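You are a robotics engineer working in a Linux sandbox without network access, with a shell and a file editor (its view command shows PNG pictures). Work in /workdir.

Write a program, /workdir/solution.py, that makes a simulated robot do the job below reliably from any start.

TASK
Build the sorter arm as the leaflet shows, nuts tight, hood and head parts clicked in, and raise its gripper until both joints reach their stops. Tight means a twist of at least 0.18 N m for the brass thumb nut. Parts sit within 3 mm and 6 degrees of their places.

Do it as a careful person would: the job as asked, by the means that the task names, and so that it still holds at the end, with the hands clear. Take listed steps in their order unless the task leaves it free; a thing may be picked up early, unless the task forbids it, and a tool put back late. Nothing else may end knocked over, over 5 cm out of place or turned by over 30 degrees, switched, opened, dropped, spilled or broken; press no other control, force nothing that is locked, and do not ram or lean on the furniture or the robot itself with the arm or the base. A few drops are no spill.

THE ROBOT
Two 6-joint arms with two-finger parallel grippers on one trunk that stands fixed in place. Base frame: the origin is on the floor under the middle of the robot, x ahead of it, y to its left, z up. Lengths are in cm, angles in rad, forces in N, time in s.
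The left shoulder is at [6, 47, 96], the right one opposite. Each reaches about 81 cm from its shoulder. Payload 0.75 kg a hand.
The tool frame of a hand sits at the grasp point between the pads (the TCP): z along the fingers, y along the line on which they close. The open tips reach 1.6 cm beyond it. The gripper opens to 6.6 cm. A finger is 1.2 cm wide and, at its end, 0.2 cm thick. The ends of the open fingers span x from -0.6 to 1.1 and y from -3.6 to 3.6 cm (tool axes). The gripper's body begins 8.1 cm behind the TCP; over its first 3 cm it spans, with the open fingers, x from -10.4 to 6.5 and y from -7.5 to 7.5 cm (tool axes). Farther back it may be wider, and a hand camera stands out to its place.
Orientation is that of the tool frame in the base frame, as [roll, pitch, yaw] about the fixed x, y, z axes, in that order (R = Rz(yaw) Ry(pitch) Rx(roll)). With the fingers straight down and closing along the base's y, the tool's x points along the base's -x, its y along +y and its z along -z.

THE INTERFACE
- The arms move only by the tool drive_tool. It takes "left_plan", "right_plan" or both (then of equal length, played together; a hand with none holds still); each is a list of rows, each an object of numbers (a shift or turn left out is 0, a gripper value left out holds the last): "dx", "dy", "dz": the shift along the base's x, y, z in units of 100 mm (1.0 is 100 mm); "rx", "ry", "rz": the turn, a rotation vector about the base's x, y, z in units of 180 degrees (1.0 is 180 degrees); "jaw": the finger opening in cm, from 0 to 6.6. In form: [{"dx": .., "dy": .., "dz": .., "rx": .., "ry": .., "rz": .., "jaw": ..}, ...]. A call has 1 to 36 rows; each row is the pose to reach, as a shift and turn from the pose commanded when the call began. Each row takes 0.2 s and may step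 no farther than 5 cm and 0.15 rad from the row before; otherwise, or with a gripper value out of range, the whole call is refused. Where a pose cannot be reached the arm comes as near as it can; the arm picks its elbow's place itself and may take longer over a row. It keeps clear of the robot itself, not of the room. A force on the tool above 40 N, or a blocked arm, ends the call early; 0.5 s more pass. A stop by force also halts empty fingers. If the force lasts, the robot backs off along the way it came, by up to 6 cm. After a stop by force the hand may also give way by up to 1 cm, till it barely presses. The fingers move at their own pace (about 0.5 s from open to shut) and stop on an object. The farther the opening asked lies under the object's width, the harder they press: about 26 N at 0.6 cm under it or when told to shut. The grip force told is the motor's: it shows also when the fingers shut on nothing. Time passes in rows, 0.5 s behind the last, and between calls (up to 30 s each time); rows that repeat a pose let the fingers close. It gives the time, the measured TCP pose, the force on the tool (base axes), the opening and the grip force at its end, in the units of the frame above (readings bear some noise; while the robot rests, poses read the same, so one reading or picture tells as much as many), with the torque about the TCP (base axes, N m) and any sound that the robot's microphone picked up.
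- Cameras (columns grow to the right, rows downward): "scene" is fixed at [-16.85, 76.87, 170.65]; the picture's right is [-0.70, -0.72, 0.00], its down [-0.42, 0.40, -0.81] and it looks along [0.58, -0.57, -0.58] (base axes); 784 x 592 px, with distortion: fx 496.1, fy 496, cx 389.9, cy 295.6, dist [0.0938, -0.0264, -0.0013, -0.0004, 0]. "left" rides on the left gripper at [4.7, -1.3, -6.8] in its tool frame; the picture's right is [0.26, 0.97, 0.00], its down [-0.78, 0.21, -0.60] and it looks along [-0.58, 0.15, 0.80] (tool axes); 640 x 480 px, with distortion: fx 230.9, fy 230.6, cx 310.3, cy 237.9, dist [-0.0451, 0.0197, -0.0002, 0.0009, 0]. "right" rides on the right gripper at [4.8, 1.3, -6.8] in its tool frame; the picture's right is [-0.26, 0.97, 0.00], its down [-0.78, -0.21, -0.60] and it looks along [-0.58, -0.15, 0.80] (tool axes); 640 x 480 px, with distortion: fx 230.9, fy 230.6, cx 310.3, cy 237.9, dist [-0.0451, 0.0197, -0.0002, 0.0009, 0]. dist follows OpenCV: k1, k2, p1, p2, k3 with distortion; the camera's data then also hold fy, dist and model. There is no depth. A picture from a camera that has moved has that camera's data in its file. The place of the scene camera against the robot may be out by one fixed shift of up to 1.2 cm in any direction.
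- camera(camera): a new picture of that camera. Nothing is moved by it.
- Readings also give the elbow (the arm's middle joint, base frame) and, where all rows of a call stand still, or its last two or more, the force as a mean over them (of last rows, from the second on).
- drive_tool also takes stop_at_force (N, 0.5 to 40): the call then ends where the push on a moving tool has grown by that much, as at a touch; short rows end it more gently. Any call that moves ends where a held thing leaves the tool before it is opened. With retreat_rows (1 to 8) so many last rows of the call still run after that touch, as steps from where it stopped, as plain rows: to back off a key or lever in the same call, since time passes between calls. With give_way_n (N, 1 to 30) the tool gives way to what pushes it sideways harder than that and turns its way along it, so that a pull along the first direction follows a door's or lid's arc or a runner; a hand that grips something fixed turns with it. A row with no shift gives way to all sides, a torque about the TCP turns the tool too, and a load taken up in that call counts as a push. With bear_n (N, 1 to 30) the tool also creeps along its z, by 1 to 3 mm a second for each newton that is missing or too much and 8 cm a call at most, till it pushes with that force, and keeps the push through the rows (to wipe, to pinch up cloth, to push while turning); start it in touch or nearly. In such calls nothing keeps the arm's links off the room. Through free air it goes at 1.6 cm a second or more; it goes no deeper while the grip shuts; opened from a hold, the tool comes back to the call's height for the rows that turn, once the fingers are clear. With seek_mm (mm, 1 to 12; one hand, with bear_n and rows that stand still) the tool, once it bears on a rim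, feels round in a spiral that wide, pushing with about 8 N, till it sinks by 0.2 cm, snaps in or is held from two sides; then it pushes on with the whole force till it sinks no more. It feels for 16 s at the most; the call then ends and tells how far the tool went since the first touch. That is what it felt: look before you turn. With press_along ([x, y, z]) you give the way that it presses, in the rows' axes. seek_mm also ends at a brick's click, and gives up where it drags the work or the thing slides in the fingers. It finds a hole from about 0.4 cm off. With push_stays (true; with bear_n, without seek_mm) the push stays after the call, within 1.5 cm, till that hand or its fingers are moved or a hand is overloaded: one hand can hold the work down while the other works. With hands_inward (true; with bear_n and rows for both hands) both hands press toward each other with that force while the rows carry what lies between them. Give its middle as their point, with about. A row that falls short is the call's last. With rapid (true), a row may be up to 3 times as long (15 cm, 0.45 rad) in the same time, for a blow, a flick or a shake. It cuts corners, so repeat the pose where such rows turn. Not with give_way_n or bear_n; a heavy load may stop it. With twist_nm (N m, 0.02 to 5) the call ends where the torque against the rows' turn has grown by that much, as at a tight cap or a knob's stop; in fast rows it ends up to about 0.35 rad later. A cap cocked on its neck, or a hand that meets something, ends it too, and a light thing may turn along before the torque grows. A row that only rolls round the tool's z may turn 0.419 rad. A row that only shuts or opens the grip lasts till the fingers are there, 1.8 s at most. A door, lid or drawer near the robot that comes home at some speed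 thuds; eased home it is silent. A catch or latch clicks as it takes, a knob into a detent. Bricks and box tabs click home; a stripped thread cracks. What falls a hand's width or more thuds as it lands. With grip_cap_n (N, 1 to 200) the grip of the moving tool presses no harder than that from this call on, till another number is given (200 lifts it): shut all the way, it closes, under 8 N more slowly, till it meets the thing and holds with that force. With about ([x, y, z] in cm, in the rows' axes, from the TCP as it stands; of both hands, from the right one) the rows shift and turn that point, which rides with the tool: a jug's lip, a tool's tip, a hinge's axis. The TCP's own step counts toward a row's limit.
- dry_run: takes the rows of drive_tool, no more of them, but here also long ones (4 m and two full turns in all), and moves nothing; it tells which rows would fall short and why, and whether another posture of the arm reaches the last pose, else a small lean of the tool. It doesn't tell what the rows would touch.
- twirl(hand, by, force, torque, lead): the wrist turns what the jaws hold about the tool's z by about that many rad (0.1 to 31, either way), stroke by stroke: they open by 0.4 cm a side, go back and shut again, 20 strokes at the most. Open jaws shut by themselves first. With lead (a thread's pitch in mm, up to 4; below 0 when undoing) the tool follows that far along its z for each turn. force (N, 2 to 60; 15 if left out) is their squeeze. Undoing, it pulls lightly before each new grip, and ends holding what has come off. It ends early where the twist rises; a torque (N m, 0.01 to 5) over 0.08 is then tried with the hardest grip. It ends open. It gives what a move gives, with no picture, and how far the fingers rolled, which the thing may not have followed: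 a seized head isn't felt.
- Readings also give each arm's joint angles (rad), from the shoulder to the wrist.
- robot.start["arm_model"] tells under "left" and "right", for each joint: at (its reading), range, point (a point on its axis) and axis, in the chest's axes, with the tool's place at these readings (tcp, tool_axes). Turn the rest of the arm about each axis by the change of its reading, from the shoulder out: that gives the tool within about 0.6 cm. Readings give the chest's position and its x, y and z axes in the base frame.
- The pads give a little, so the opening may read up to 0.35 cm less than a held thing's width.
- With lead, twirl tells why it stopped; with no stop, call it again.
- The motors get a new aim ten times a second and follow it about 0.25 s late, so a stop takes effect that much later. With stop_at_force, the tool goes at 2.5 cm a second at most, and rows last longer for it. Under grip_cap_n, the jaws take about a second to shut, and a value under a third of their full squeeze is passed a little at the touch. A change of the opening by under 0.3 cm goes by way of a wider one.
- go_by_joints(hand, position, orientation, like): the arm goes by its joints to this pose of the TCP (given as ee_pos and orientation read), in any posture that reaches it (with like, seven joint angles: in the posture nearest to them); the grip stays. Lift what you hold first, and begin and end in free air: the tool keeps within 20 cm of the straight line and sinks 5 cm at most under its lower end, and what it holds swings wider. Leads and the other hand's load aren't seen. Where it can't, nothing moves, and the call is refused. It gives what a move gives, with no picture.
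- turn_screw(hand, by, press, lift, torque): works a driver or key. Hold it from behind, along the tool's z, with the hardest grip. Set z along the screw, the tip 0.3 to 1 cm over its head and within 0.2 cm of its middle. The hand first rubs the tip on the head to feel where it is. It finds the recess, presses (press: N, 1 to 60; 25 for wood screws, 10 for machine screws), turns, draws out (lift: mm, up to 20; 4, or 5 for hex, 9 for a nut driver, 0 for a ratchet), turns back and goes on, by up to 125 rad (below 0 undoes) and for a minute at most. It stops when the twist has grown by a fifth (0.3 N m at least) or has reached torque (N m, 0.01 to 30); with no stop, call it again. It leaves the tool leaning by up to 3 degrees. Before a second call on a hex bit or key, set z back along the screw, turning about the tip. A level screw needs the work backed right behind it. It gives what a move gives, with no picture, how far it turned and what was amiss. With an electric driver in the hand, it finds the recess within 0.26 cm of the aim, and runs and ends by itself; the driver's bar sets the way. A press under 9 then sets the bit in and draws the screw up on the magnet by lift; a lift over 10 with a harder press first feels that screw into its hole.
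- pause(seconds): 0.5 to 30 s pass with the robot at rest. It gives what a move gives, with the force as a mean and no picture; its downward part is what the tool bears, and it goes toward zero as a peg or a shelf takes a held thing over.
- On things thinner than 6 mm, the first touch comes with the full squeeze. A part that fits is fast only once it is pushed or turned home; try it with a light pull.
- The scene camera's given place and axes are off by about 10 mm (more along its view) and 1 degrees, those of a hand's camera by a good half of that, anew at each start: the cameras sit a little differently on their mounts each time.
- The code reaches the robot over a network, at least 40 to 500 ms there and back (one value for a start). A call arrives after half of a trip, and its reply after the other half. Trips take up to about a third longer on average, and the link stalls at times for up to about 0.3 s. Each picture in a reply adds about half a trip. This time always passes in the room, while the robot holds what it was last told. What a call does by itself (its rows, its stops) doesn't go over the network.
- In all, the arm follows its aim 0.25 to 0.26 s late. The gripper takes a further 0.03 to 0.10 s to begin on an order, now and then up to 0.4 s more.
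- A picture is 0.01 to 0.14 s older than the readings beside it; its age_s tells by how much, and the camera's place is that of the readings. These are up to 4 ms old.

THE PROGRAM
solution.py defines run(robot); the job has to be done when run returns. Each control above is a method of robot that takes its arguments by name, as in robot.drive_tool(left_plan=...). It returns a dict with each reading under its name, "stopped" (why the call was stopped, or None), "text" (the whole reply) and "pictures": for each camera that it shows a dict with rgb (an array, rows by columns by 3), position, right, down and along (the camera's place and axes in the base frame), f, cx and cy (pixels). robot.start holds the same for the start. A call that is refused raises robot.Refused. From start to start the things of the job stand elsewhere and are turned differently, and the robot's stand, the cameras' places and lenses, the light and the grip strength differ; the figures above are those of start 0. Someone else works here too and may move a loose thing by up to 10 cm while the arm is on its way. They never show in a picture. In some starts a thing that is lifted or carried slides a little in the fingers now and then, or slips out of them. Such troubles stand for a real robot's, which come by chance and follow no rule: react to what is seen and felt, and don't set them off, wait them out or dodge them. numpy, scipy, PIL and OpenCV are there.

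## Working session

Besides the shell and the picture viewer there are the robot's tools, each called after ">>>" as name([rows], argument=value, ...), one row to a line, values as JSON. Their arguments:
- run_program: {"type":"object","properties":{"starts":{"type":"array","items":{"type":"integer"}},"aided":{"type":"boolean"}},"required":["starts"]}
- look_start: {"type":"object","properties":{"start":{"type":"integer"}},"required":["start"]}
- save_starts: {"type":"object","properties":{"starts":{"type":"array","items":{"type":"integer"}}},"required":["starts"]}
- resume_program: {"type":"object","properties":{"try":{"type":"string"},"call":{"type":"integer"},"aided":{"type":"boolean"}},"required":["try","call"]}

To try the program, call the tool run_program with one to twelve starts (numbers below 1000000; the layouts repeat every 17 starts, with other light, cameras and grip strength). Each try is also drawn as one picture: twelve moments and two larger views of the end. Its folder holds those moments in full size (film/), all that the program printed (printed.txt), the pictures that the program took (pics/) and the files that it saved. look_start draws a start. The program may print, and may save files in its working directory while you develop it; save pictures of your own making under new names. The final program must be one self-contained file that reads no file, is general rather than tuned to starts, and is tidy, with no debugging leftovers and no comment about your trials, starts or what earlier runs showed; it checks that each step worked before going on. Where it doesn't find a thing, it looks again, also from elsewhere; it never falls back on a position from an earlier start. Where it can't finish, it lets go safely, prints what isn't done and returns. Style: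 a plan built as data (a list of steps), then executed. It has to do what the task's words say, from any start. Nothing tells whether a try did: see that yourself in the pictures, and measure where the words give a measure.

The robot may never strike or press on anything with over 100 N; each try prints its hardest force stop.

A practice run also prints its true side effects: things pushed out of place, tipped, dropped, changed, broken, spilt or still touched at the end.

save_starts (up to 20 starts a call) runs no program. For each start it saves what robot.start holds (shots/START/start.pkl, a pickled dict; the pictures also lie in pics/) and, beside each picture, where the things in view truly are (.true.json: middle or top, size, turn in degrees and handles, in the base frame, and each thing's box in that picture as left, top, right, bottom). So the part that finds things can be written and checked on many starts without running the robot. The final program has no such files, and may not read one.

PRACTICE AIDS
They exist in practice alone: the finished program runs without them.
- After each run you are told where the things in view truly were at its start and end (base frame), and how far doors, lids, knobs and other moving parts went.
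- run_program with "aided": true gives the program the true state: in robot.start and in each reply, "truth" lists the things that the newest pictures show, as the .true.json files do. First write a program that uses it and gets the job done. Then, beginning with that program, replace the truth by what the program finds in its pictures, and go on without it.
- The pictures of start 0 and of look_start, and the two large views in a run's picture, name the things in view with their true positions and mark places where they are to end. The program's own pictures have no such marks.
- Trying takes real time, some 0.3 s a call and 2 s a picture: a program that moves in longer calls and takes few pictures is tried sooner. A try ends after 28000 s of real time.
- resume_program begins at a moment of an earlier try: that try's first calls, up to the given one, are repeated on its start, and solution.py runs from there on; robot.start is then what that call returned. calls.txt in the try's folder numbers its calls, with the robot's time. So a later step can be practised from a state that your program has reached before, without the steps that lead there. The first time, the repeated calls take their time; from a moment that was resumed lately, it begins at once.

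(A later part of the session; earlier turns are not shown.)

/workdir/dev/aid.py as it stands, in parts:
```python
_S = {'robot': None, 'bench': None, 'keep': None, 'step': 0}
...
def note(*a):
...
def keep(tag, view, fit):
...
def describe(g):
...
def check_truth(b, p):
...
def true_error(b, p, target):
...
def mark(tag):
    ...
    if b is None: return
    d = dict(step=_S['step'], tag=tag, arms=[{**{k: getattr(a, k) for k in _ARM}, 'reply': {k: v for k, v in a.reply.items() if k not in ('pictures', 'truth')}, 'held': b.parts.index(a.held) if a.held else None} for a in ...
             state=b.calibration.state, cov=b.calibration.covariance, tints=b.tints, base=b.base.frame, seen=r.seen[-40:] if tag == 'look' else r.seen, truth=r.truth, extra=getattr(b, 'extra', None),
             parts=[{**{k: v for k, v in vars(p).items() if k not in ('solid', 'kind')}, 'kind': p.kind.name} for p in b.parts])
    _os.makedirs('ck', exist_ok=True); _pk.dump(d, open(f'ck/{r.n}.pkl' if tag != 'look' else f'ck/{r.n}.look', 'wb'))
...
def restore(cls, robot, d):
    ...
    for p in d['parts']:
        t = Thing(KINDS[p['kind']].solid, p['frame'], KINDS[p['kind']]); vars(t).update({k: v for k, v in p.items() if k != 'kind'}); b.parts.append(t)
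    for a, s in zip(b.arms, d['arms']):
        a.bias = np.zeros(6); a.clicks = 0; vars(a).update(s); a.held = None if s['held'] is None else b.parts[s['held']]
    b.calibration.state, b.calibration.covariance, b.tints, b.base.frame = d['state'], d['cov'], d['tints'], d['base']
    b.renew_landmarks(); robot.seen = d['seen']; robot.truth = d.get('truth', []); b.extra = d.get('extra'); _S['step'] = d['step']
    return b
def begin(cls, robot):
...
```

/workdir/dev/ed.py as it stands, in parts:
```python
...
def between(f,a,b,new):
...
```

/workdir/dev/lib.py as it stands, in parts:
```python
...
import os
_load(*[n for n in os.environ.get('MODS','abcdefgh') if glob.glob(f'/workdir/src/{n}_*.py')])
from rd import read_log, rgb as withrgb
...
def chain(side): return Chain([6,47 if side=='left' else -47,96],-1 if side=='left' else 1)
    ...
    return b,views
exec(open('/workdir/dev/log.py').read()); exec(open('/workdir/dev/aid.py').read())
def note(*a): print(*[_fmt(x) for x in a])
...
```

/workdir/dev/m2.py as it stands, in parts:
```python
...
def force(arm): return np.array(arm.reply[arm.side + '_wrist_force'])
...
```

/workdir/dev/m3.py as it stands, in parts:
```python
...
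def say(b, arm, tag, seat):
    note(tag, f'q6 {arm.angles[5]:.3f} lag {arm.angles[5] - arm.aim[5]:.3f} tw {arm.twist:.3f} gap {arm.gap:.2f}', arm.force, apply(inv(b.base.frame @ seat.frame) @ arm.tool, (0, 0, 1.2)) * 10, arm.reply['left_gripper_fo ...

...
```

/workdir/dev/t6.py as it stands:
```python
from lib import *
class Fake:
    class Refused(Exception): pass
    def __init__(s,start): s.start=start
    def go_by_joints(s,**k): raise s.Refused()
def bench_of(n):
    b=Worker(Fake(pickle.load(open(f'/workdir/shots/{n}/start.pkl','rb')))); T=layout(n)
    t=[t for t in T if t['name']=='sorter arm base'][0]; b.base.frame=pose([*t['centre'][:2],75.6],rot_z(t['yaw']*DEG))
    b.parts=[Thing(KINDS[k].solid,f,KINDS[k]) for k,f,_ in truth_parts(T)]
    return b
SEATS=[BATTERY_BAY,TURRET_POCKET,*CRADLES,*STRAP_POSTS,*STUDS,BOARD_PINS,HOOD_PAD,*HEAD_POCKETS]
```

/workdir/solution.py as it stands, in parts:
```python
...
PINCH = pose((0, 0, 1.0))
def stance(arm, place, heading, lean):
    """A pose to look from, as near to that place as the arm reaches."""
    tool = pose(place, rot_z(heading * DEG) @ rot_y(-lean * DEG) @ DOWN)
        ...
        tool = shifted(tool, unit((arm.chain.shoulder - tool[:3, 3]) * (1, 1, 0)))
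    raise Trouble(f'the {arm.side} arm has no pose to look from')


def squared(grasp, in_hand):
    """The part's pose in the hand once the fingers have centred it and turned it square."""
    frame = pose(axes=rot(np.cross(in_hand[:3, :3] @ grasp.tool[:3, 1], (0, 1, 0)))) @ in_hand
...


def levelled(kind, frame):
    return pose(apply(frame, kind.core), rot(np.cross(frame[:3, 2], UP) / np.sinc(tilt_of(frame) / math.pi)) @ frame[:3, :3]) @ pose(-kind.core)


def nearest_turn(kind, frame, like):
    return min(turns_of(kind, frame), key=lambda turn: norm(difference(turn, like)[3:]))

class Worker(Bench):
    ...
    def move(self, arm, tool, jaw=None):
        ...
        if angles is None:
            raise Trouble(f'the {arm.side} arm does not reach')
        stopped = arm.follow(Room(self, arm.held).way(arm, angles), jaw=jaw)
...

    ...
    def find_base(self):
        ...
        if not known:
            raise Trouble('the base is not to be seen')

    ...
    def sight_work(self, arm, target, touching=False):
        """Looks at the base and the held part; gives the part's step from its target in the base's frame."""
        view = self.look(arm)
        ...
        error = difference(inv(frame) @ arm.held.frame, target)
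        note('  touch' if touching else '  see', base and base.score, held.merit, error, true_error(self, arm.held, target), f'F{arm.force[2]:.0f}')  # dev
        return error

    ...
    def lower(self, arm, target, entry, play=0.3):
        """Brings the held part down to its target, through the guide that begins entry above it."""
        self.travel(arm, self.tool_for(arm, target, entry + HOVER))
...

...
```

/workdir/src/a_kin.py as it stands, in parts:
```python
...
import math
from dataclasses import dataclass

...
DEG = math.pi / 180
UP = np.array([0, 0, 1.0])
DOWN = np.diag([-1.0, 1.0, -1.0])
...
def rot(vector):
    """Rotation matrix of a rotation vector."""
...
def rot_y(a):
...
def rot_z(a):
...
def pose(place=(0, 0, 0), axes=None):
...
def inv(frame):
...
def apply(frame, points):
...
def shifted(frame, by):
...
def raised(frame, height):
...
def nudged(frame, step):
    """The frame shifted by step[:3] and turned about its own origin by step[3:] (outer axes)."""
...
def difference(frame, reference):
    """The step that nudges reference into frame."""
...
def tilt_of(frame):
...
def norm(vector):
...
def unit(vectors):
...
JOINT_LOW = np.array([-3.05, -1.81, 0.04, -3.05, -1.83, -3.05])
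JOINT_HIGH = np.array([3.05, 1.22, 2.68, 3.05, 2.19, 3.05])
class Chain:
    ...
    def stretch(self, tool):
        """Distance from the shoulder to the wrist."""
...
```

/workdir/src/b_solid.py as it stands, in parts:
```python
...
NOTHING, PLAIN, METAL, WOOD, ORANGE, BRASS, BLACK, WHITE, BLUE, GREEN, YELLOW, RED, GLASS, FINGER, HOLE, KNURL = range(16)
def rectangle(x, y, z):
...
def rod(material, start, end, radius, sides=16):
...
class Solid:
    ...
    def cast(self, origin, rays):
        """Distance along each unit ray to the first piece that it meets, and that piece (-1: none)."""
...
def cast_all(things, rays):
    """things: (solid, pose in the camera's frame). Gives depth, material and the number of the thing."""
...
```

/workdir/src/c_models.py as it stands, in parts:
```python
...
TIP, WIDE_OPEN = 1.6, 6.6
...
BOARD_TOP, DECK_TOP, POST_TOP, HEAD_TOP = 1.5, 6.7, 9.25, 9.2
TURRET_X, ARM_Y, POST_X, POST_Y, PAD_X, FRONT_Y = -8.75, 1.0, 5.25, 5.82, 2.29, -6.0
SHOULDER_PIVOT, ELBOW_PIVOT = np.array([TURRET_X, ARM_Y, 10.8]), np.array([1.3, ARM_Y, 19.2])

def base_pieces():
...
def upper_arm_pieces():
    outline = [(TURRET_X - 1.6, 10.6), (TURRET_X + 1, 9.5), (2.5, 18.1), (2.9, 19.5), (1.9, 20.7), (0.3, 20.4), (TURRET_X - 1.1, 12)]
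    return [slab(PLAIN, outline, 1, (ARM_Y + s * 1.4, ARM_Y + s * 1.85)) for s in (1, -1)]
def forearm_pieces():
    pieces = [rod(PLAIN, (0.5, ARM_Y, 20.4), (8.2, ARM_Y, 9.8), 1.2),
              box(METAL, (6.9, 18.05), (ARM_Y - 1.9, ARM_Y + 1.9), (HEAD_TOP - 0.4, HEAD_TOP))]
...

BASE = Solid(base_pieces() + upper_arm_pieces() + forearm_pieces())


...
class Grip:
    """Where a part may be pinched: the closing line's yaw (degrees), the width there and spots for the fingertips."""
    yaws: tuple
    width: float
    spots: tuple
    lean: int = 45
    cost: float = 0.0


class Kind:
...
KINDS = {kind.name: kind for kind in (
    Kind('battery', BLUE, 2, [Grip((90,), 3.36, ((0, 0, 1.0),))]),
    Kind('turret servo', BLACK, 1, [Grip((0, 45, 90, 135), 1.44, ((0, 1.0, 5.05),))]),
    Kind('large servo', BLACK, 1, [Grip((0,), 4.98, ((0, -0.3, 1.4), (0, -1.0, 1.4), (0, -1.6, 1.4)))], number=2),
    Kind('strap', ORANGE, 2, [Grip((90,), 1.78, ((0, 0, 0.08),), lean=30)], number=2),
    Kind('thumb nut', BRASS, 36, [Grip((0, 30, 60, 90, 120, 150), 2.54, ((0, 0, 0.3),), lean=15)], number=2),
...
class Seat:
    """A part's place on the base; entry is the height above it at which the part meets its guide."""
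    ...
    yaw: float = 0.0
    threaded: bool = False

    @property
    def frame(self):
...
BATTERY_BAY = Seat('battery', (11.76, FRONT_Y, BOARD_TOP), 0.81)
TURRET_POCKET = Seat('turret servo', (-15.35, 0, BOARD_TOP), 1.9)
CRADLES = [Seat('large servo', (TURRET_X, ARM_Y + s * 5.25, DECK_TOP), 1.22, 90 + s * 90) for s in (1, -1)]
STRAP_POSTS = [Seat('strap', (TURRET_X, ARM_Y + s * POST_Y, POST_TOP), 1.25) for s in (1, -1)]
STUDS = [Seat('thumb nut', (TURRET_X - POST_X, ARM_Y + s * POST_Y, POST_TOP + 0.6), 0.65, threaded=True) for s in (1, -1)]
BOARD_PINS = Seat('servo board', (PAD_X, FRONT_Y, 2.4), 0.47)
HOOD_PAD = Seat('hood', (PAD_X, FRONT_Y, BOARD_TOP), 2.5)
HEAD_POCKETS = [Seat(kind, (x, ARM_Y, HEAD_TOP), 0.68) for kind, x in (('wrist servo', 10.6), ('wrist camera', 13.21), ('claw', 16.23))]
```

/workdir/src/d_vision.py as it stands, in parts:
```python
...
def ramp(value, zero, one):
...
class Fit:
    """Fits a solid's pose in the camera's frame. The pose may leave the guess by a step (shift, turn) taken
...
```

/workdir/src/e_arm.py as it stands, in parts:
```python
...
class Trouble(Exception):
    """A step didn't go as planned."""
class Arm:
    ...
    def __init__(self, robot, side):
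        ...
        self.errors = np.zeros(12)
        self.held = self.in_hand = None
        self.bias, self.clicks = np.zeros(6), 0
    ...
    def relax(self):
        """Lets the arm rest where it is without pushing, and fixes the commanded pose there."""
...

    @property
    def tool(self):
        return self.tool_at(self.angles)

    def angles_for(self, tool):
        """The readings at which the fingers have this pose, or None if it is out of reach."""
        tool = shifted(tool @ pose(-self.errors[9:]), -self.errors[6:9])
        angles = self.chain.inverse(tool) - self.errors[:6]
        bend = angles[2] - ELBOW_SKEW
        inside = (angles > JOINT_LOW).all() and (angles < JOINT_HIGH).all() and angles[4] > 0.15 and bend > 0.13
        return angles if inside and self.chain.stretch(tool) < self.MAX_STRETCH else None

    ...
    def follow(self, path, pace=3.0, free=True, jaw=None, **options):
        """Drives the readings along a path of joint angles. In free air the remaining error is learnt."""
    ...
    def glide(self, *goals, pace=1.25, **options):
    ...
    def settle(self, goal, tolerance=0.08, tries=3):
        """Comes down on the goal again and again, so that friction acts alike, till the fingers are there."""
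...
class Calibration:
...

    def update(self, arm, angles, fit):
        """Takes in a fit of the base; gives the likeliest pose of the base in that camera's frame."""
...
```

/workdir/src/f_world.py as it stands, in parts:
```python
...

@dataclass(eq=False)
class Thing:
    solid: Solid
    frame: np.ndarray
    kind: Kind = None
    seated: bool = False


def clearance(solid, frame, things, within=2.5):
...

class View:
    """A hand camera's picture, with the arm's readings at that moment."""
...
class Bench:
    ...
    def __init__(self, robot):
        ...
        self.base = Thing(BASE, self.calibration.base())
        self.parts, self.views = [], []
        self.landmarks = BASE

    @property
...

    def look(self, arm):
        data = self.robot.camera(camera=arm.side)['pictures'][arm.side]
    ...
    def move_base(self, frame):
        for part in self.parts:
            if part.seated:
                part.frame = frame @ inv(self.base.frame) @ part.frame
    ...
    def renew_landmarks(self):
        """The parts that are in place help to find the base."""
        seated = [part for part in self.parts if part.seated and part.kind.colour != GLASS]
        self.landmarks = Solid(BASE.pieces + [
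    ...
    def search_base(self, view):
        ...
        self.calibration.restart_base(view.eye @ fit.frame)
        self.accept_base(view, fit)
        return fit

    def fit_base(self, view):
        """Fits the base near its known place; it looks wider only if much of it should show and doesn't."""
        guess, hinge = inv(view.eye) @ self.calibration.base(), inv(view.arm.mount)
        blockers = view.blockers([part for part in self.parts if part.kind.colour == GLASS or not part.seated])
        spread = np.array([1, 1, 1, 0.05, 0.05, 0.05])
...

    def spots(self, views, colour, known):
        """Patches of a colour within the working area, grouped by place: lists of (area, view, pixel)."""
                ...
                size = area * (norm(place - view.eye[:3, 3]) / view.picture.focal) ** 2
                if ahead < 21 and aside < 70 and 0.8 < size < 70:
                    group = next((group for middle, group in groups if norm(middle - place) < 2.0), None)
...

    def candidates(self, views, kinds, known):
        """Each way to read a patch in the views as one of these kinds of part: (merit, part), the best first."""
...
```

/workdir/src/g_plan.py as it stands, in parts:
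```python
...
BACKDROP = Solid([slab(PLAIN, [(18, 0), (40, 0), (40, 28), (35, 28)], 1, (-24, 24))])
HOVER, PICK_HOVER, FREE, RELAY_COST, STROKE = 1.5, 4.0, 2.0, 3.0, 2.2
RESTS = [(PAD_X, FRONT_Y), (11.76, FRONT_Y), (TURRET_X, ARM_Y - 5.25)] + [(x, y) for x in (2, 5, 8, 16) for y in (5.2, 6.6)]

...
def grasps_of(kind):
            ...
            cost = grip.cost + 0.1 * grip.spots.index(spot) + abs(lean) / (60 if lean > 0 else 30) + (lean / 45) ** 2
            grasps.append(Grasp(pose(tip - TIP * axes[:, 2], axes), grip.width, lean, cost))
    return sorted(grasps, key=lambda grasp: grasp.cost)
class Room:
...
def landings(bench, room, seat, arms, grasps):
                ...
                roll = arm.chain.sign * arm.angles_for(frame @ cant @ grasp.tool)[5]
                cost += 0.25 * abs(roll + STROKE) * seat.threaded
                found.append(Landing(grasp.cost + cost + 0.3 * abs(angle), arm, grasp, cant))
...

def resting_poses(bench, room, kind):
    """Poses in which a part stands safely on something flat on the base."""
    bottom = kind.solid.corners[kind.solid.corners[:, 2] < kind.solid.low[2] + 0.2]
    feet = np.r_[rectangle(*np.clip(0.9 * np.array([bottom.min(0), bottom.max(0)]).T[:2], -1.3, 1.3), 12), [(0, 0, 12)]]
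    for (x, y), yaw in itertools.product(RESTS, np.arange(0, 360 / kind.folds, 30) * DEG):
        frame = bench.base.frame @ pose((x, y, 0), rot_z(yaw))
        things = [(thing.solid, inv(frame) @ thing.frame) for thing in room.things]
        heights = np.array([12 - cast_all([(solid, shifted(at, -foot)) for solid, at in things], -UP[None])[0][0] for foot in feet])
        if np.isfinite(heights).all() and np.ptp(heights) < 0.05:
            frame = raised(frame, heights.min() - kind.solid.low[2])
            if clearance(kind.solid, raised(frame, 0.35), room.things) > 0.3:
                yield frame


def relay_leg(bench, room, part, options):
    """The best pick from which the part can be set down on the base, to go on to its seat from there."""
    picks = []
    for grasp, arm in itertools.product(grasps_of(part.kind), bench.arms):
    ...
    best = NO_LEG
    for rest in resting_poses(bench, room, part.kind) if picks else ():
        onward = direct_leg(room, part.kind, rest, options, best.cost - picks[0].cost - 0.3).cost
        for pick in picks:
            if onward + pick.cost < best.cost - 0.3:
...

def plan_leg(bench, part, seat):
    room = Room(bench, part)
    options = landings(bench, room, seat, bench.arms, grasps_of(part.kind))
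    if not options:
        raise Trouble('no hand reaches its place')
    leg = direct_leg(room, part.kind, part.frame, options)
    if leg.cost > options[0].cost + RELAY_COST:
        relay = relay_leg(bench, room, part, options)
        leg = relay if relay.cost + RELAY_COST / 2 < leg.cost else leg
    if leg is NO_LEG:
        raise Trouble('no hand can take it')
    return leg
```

View /workdir/v/a.png

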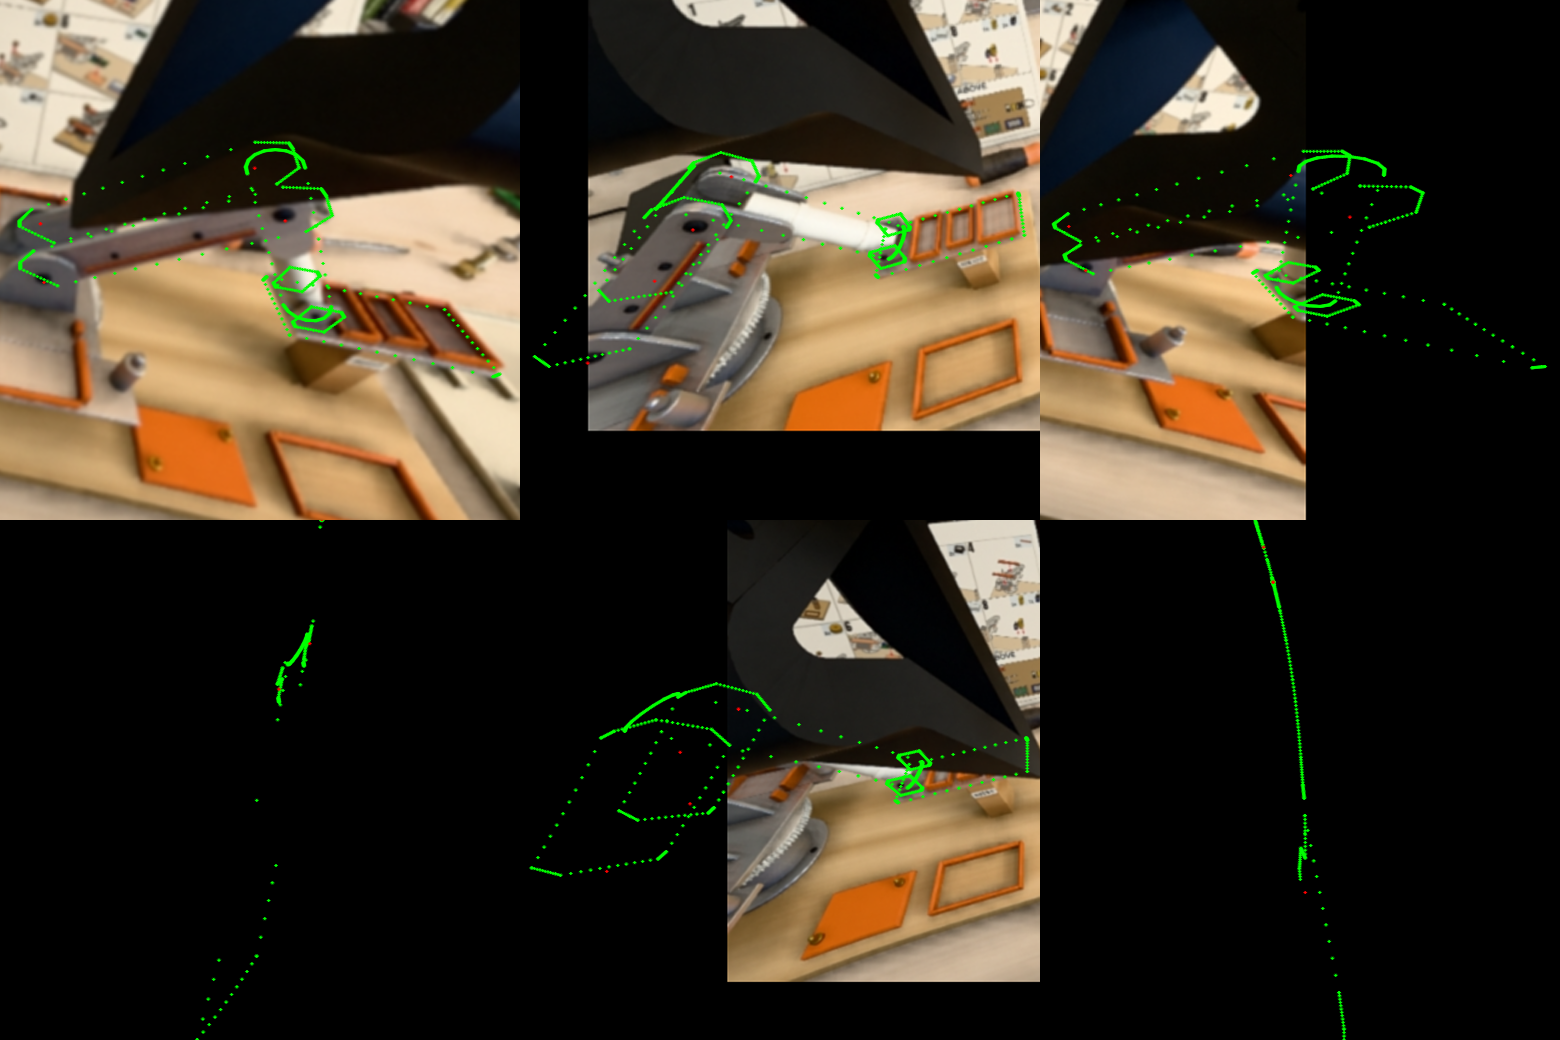

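```bash
cd /workdir; for r in 011 012 013; do grep -A8 "turret servo" runs/${r}_start24/notes.txt | cut -c1-130|head -9; done; grep -h -A4 "^[0-9]* turret servo" runs/01*/notes.txt | grep "turret\|gap" | paste - - | head -30
```

```text
20 turret servo right -90/0 1.33 relay
28  at [-1.6 -1.5 -3.0|-5.1 1.3 1.0]
32  at [-0.9 0.3 -2.0|-4.6 0.8 -0.9]
35 TROUBLE it is not where it was
20 turret servo right -90/0 1.33 relay
29  at [0.7 -1.1 -1.3|0.0 0.4 0.5]
30  gap 0.61 32.30
31 TROUBLE the fingers did not close on it
20 turret servo right -90/0 1.34 relay
28  at [0.2 -0.8 -0.2|-0.1 0.2 0.3]
29  gap 0.62
30 TROUBLE the fingers did not close on it
20 turret servo right -90/0 1.03 relay	36  gap 0.67 32.70
20 turret servo right -0/10 1.64 relay	29  gap 0.03 32.90
52 turret servo left -0/15 1.03 	20 turret servo right -90/0 1.33 relay
20 turret servo right -90/0 1.02 relay	29  gap 0.60 33.10
20 turret servo right -0/10 1.64 relay	30  gap 0.02 32.60
50 turret servo left -0/20 1.20 	67  gap 0.01 32.60
20 turret servo right -90/0 1.33 relay	30  gap 0.61 32.30
20 turret servo right -0/0 1.00 relay	30  gap 0.04
42 turret servo left -0/10 0.90 	51  gap 0.03
20 turret servo right -0/0 1.33 relay	29  gap 0.02
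40 turret servo left -90/-15 1.18 	50  gap 0.05
20 turret servo right -90/0 1.34 relay	29  gap 0.62
```

```bash
cd /workdir/dev; python show.py 520 013_24:22:r 013_24:28:r 013_24:28 013_21:28:r 013_21:49:r 013_21:49
```

```text
Traceback (most recent call last):
  File "/workdir/dev/show.py", line 9, in <module>
    fs=[f for f in F if f['n']==n]; d=picdata(run,n); pic=Picture(d)
                                      ~~~~~~~^^^^^^^
  File "/workdir/dev/lib.py", line 124, in picdata
    f=picfiles(run)[n]
      ~~~~~~~~~~~~~^^^
KeyError: 22
```

View /workdir/v/a.png

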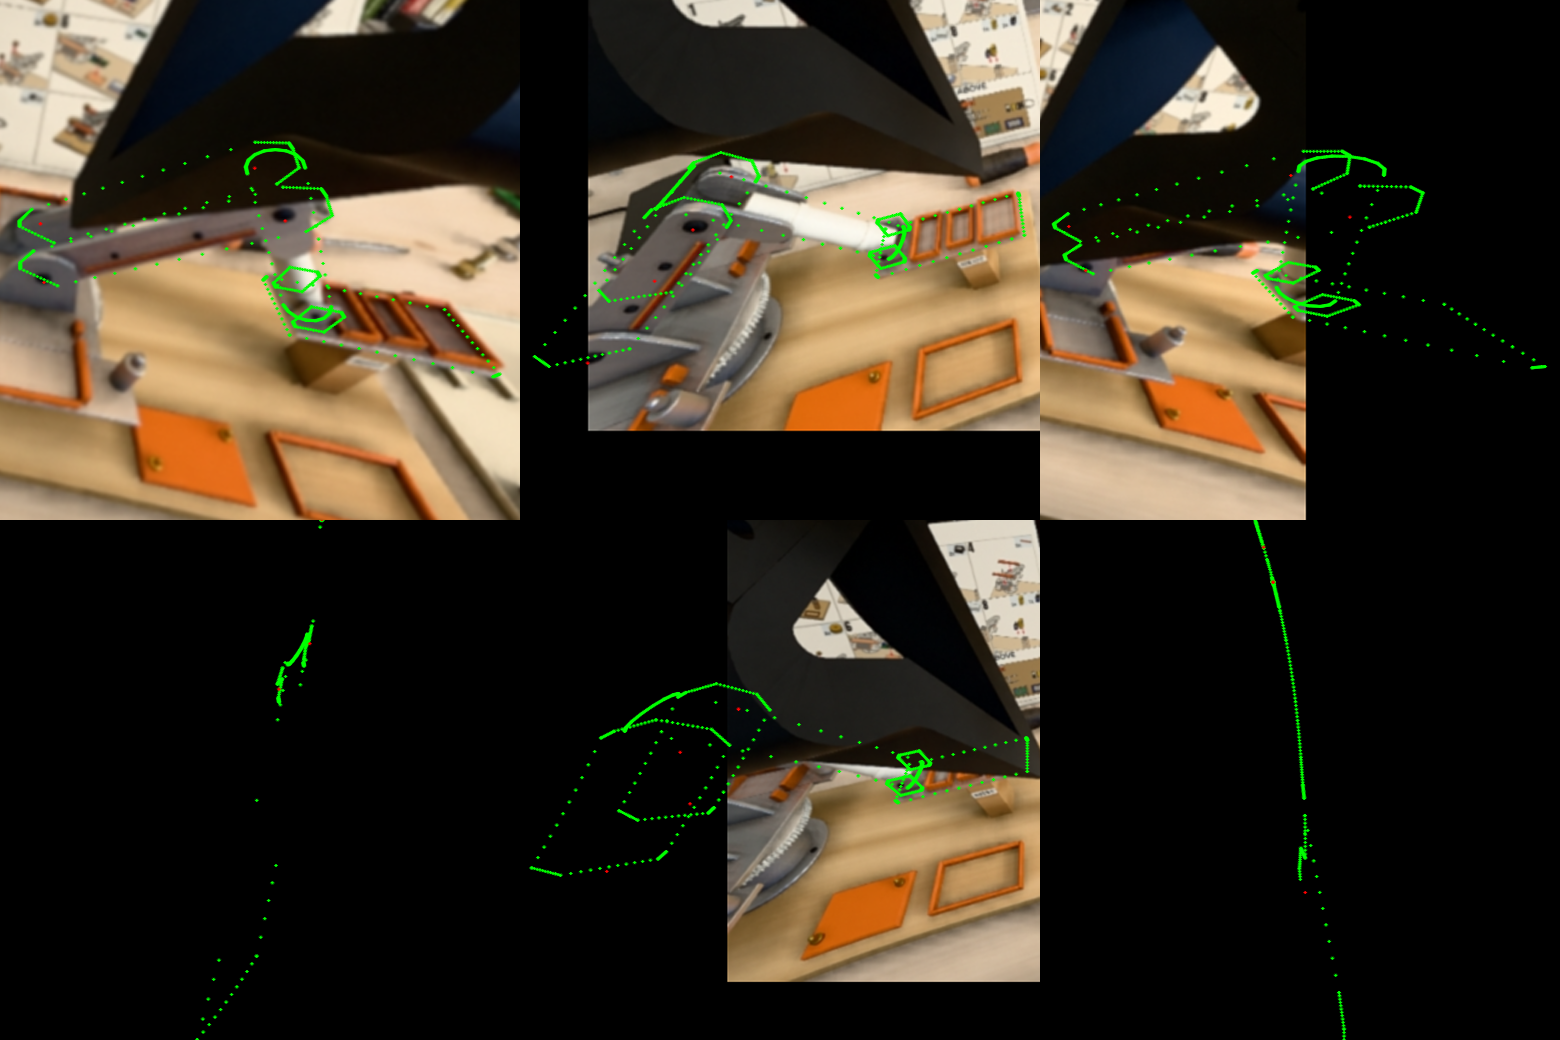

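```bash
cd /workdir/dev; python show.py 400 013_24:-3:r 013_24:28:r 013_21:49:r 013_21:49 && echo ok
```

```text
ok
```

View /workdir/v/a.png

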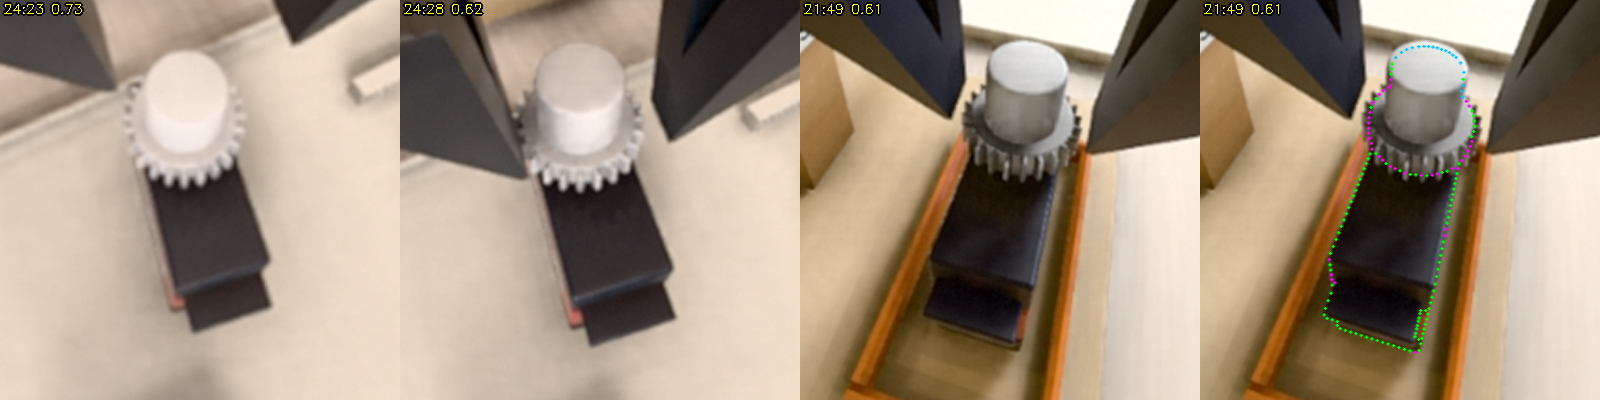

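```bash
cd /workdir; cp -r src src_bak1; python - <<'E'
from dev.ed import sub, between
f='src/c_models.py'
sub(f,"SHOULDER_PIVOT, ELBOW_PIVOT = np.array([TURRET_X, ARM_Y, 10.8]), np.array([1.3, ARM_Y, 19.2])",
"""SHOULDER_PIVOT, ELBOW_PIVOT = np.array([TURRET_X, ARM_Y, 10.2]), np.array([1.25, ARM_Y, 18.6])
SHOULDER_RANGE, ELBOW_RANGE = 30 * DEG, 25 * DEG
TUBE_AXIS, TUBE_RADIUS = unit((0.62, 0, -0.785)), 0.95""")
sub(f,"""    outline = [(TURRET_X - 1.6, 10.6), (TURRET_X + 1, 9.5), (2.5, 18.1), (2.9, 19.5), (1.9, 20.7), (0.3, 20.4), (TURRET_X - 1.1, 12)]""",
"""    outline = [(TURRET_X - 1.6, 10), (TURRET_X + 1, 8.9), (2.5, 17.5), (2.9, 18.9), (1.9, 20.1), (0.3, 19.8), (TURRET_X - 1.1, 11.4)]""")
sub(f,"rod(PLAIN, (0.5, ARM_Y, 20.4), (8.2, ARM_Y, 9.8), 1.2)","rod(PLAIN, ELBOW_PIVOT - 1.3 * TUBE_AXIS, ELBOW_PIVOT + 11.2 * TUBE_AXIS, 1.15)")
sub(f,"""BASE = Solid(base_pieces() + upper_arm_pieces() + forearm_pieces())
""","""def lifted(share):
    \"\"\"How the upper arm and the forearm have moved once both joints have gone that share of the way to their stops.\"\"\"
    upper, fore = (pose(pivot) @ pose(axes=rot_y(-share * angle)) @ pose(-pivot)
                   for pivot, angle in ((SHOULDER_PIVOT, SHOULDER_RANGE), (ELBOW_PIVOT, ELBOW_RANGE)))
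    return upper, upper @ fore


BASE = Solid(base_pieces() + upper_arm_pieces() + forearm_pieces())
""")
sub(f,"""    lean: int = 45
    cost: float = 0.0
""","""    lean: int = 45
    cost: float = 0.0
    play: float = 0.2
""")
sub(f,"Grip((0, 45, 90, 135), 1.44, ((0, 1.0, 5.05),))","Grip((0, 45, 90, 135), 1.44, ((0, 1.0, 5.15),), play=0.85)")
sub(f,"""    threaded: bool = False
""","""    threaded: bool = False
    clicks: bool = False
""")
sub(f,"(PAD_X, FRONT_Y, BOARD_TOP), 2.5)","(PAD_X, FRONT_Y, BOARD_TOP), 2.5, clicks=True)")
sub(f,"""HEAD_POCKETS = [Seat(kind, (x, ARM_Y, HEAD_TOP), 0.68) for kind, x in (""","""HEAD_POCKETS = [Seat(kind, (x, ARM_Y, HEAD_TOP), 0.68, clicks=True)
                for kind, x in (""")

f='src/e_arm.py'
sub(f,"self.held = self.in_hand = None","self.held = self.grasp = self.in_hand = None")
sub(f,"""    def update(self, arm, angles, fit):""","""    def loosen_base(self, distance):
        self.covariance[24:, 24:] += np.diag((distance * np.array([1, 1, 0, 0.06])) ** 2)

    def update(self, arm, angles, fit):""")

f='src/f_world.py'
sub(f,"""    kind: Kind = None
    seated: bool = False
""","""    kind: Kind = None
    seat: Seat = None
    sureness: float = 0.0
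""")
sub(f,"if part.seated:","if part.seat:")
sub(f,"if part.seated and","if part.seat and")
sub(f,"or not part.seated])","or not part.seat])")
sub(f,"""        self.parts, self.views = [], []
        self.landmarks = BASE
""","""        self.parts, self.mistakes = [], []
        self.landmarks = BASE
""")
sub(f,"""    def look(self, arm):""","""    @property
    def clicks(self):
        return sum(arm.clicks for arm in self.arms)

    def loose(self, kind):
        return [part for part in self.parts if part.kind is kind and not part.seat]

    def missing(self):
        return [kind for kind in KINDS.values() if sum(part.kind is kind for part in self.parts) < kind.number]

    def look(self, arm):""")
sub(f,"""        if fit:
            self.accept_base(view, fit)
        return fit
""","""        if fit:
            surprise = norm(difference(view.eye @ fit.frame, self.calibration.base())[:2])
            if self.parts and surprise > 0.6:
                self.calibration.loosen_base(0.3 * surprise)
            self.accept_base(view, fit)
        return fit
""")
sub(f,"if ahead < 21 and aside < 70 and","if ahead < reach and aside < reach + 49 and")
sub(f,"def spots(self, views, colour, known):","def spots(self, views, colour, known, reach):")
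between(f,"    def candidates(self",None,'''    def candidates(self, views, kinds, known, reach):
        """Each way to read a patch in the views as one of these kinds of part: (merit, part), the best first."""
        found = []
        for colour in {kind.colour for kind in kinds}:
            for place, group in self.spots(views, colour, known, reach):
                for kind in (kind for kind in kinds if kind.colour == colour):
                    fits = [each for _, view, pixel in group[:2] for each in turn_fits(
                        view, kind, pixel, self.desk + 0.4, view.blockers(self.near(view, place, kind.radius, known)))]
                    frames = [frame for fit, frame in sorted(fits, key=lambda each: -each[0].merit)[:4] if fit.merit > 0.35]
                    tried = []
                    for frame in frames + [frame @ HALF_TURN for frame in frames[:kind.folds == 1]]:
                        if all(norm(difference(frame, other) * (1, 1, 1, 3, 3, 3)) > 0.7 for other in tried):
                            tried.append(frame)
                            merit, frame = self.weigh(views, kind, frame, known)
                            merit -= 0.1 * sum(other is kind and norm(at - frame[:3, 3]) < 1.5 for other, at in self.mistakes)
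                            found.append((merit, Thing(kind.solid, frame, kind)))
        return sorted(found, key=lambda each: -each[0])

    def take_stock(self, views, reach=21):
        """Adds the parts that the views show and that aren't known yet; no two of them share a place on the desk."""
        for _ in range(2):
            count = len(self.parts)
            for merit, part in self.candidates(views, self.missing(), [self.base] + self.parts, reach):
                beside = [Thing(other.solid, raised(other.frame, part.frame[2, 3] - other.frame[2, 3])) for other in self.parts]
                if merit > 0.4 and part.kind in self.missing() and clearance(part.solid, part.frame, beside) > -0.2:
                    self.parts.append(part)
            if len(self.parts) == count:
                break

    def forget(self, part):
        self.parts.remove(part)
        self.mistakes.append((part.kind, part.frame[:3, 3]))
        self.renew_landmarks()

    def fit_part(self, view, part, frame, slack):
        """Fits a part within about slack (cm) of that pose. It stands level unless the picture says otherwise."""
        kind = part.kind
        others = [thing for thing in [self.base] + self.parts if thing is not part]
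        blockers = view.blockers(self.near(view, apply(frame, kind.core), kind.radius, others))
        turn = 0.03 + 0.08 * slack
        starts = [np.array([0, 0, z * min(slack, 0.5), 0, 0, yaw * turn]) for z, yaw in ((0, 0), (1, 0), (-1, 0), (0, 1), (0, -1))]

        def best(guess, tipping):
            spread = [slack, slack, 0.15 + 0.3 * slack, tipping, tipping, turn]
            fits = [fit_loose(view, kind, guess, blockers, spread, 0, (4, 3, 2))]
            fits += [fit_loose(view, kind, guess, blockers, spread, int(10 + 24 * slack), (8, 6, 4, 3, 2), start) for start in starts]
            return max(fits, key=lambda each: each[0].evidence)

        fit, found = best(levelled(kind, frame), 0.012)
        for guess in (found, frame):
            tipped, tipped_frame = best(guess, turn)
            if tilt_of(tipped_frame) > 2.5 * DEG and tipped.evidence > fit.evidence + 0.1 * fit.count:
                fit, found = tipped, tipped_frame
        return fit, found

    def sight_part(self, view, part, slack):
        fit, frame = self.fit_part(view, part, part.frame, slack)
        keep('part', view, fit)  # dev
        if fit.merit < 0.25:
            return None
        part.frame = frame
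        return fit

    def check_turn(self, view, part, fit):
        """Weighs whether a part that was just sighted lies the other way round, and if so turns it in the mind."""
        if part.kind.folds == 1:
            other, frame = self.fit_part(view, part, part.frame @ HALF_TURN, 0.3)
            part.sureness += fit.evidence - other.evidence
            note(' turn', fit.merit, other.merit, fit.evidence, other.evidence)  # dev
            if part.sureness < 0:
                part.frame, part.sureness = frame, -part.sureness
                raise Trouble('it lies the other way round')

    def sight_held(self, view):
        """Fits the part in the fingers; it looks wider if the part seems to have slid."""
        arm, into = view.arm, inv(view.arm.mount)

        def fit_within(search, slack):
            return Fit(view.picture, arm.held.solid, into @ arm.in_hand, into @ PINCH,
                       np.array([0.3, 0.05, 0.3, 0.03, 0.1, 0.03]) * (slack, 1, slack, 1, slack, 1), view.blockers(), search, (8, 6, 4, 3, 2))

        fit = fit_within(0, 1)
        for search, slack in ((12, 1), (30, 2)):
            if fit.merit < 0.6:
                wider = fit_within(search, slack)
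                fit = wider if wider.evidence > fit.evidence + 0.04 * fit.count * slack else fit
        keep('held', view, fit)  # dev
        if fit.merit > 0.3:
            arm.in_hand = arm.mount @ fit.frame
            arm.held.frame = arm.tool @ arm.in_hand
        return fit
''')
sub(f,"""@dataclass(eq=False)
class Thing:""","""HALF_TURN, PINCH = pose(axes=rot_z(math.pi)), pose((0, 0, 1.0))


@dataclass(eq=False)
class Thing:""")
sub(f,"""class View:""","""def levelled(kind, frame):
    upright = rot(np.cross(frame[:3, 2], UP) / np.sinc(tilt_of(frame) / math.pi))
    return pose(apply(frame, kind.core), upright @ frame[:3, :3]) @ pose(-kind.core)


class View:""")

f='src/g_plan.py'
sub(f,"RESTS = [(PAD_X, FRONT_Y), (11.76, FRONT_Y), (TURRET_X, ARM_Y - 5.25)] + [(x, y) for x in (2, 5, 8, 16) for y in (5.2, 6.6)]",
"""RESTS = [seat.place[:2] for seat in (BOARD_PINS, BATTERY_BAY, CRADLES[1], *STRAP_POSTS)] + [
    (x, y) for x in (2, 5, 8, 16) for y in (5.2, 6.6)]""")
sub(f,"""    width: float
    lean: int
    cost: float
""","""    width: float
    play: float
    lean: int
    cost: float
""")
sub(f,"grip.width, lean, cost))","grip.width, grip.play, lean, cost))")
sub(f,"cost += 0.25 * abs(roll + STROKE) * seat.threaded","cost += (0.1 * abs(roll + STROKE) + max(roll, 0) + 0.1 * abs(grasp.lean)) * seat.threaded")
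between(f,"def resting_poses","def relay_leg",'''def resting_poses(bench, room, kind):
    """Poses in which a part stands safely on something flat on the base, each with a cost for a narrow footing."""
    bottom = kind.solid.corners[kind.solid.corners[:, 2] < kind.solid.low[2] + 0.2]
    for (x, y), yaw in itertools.product(RESTS, np.arange(0, 360 / kind.folds, 30) * DEG):
        frame = bench.base.frame @ pose((x, y, 0), rot_z(yaw))
        things = [(thing.solid, inv(frame) @ thing.frame) for thing in room.things]
        for footing, cost in ((1.3, 0), (0.72, 3)):
            feet = np.r_[rectangle(*np.clip(0.9 * np.array([bottom.min(0), bottom.max(0)]).T[:2], -footing, footing), 12), [(0, 0, 12)]]
            heights = np.array([12 - cast_all([(solid, shifted(at, -foot)) for solid, at in things], -UP[None])[0][0] for foot in feet])
            if np.isfinite(heights).all() and np.ptp(heights) < 0.05:
                frame = raised(frame, heights.min() - kind.solid.low[2])
                if clearance(kind.solid, raised(frame, 0.35), room.things) > 0.3:
                    yield cost, frame
                break


''')
sub(f,"""    for rest in resting_poses(bench, room, part.kind) if picks else ():
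        onward = direct_leg(room, part.kind, rest, options, best.cost - picks[0].cost - 0.3).cost
""","""    for risk, rest in sorted(resting_poses(bench, room, part.kind), key=lambda each: each[0]) if picks else ():
        onward = risk + direct_leg(room, part.kind, rest, options, best.cost - risk - picks[0].cost - 0.3).cost
""")
between(f,"def plan_leg",None,'''def plan_leg(bench, part, seat):
    room = Room(bench, part)
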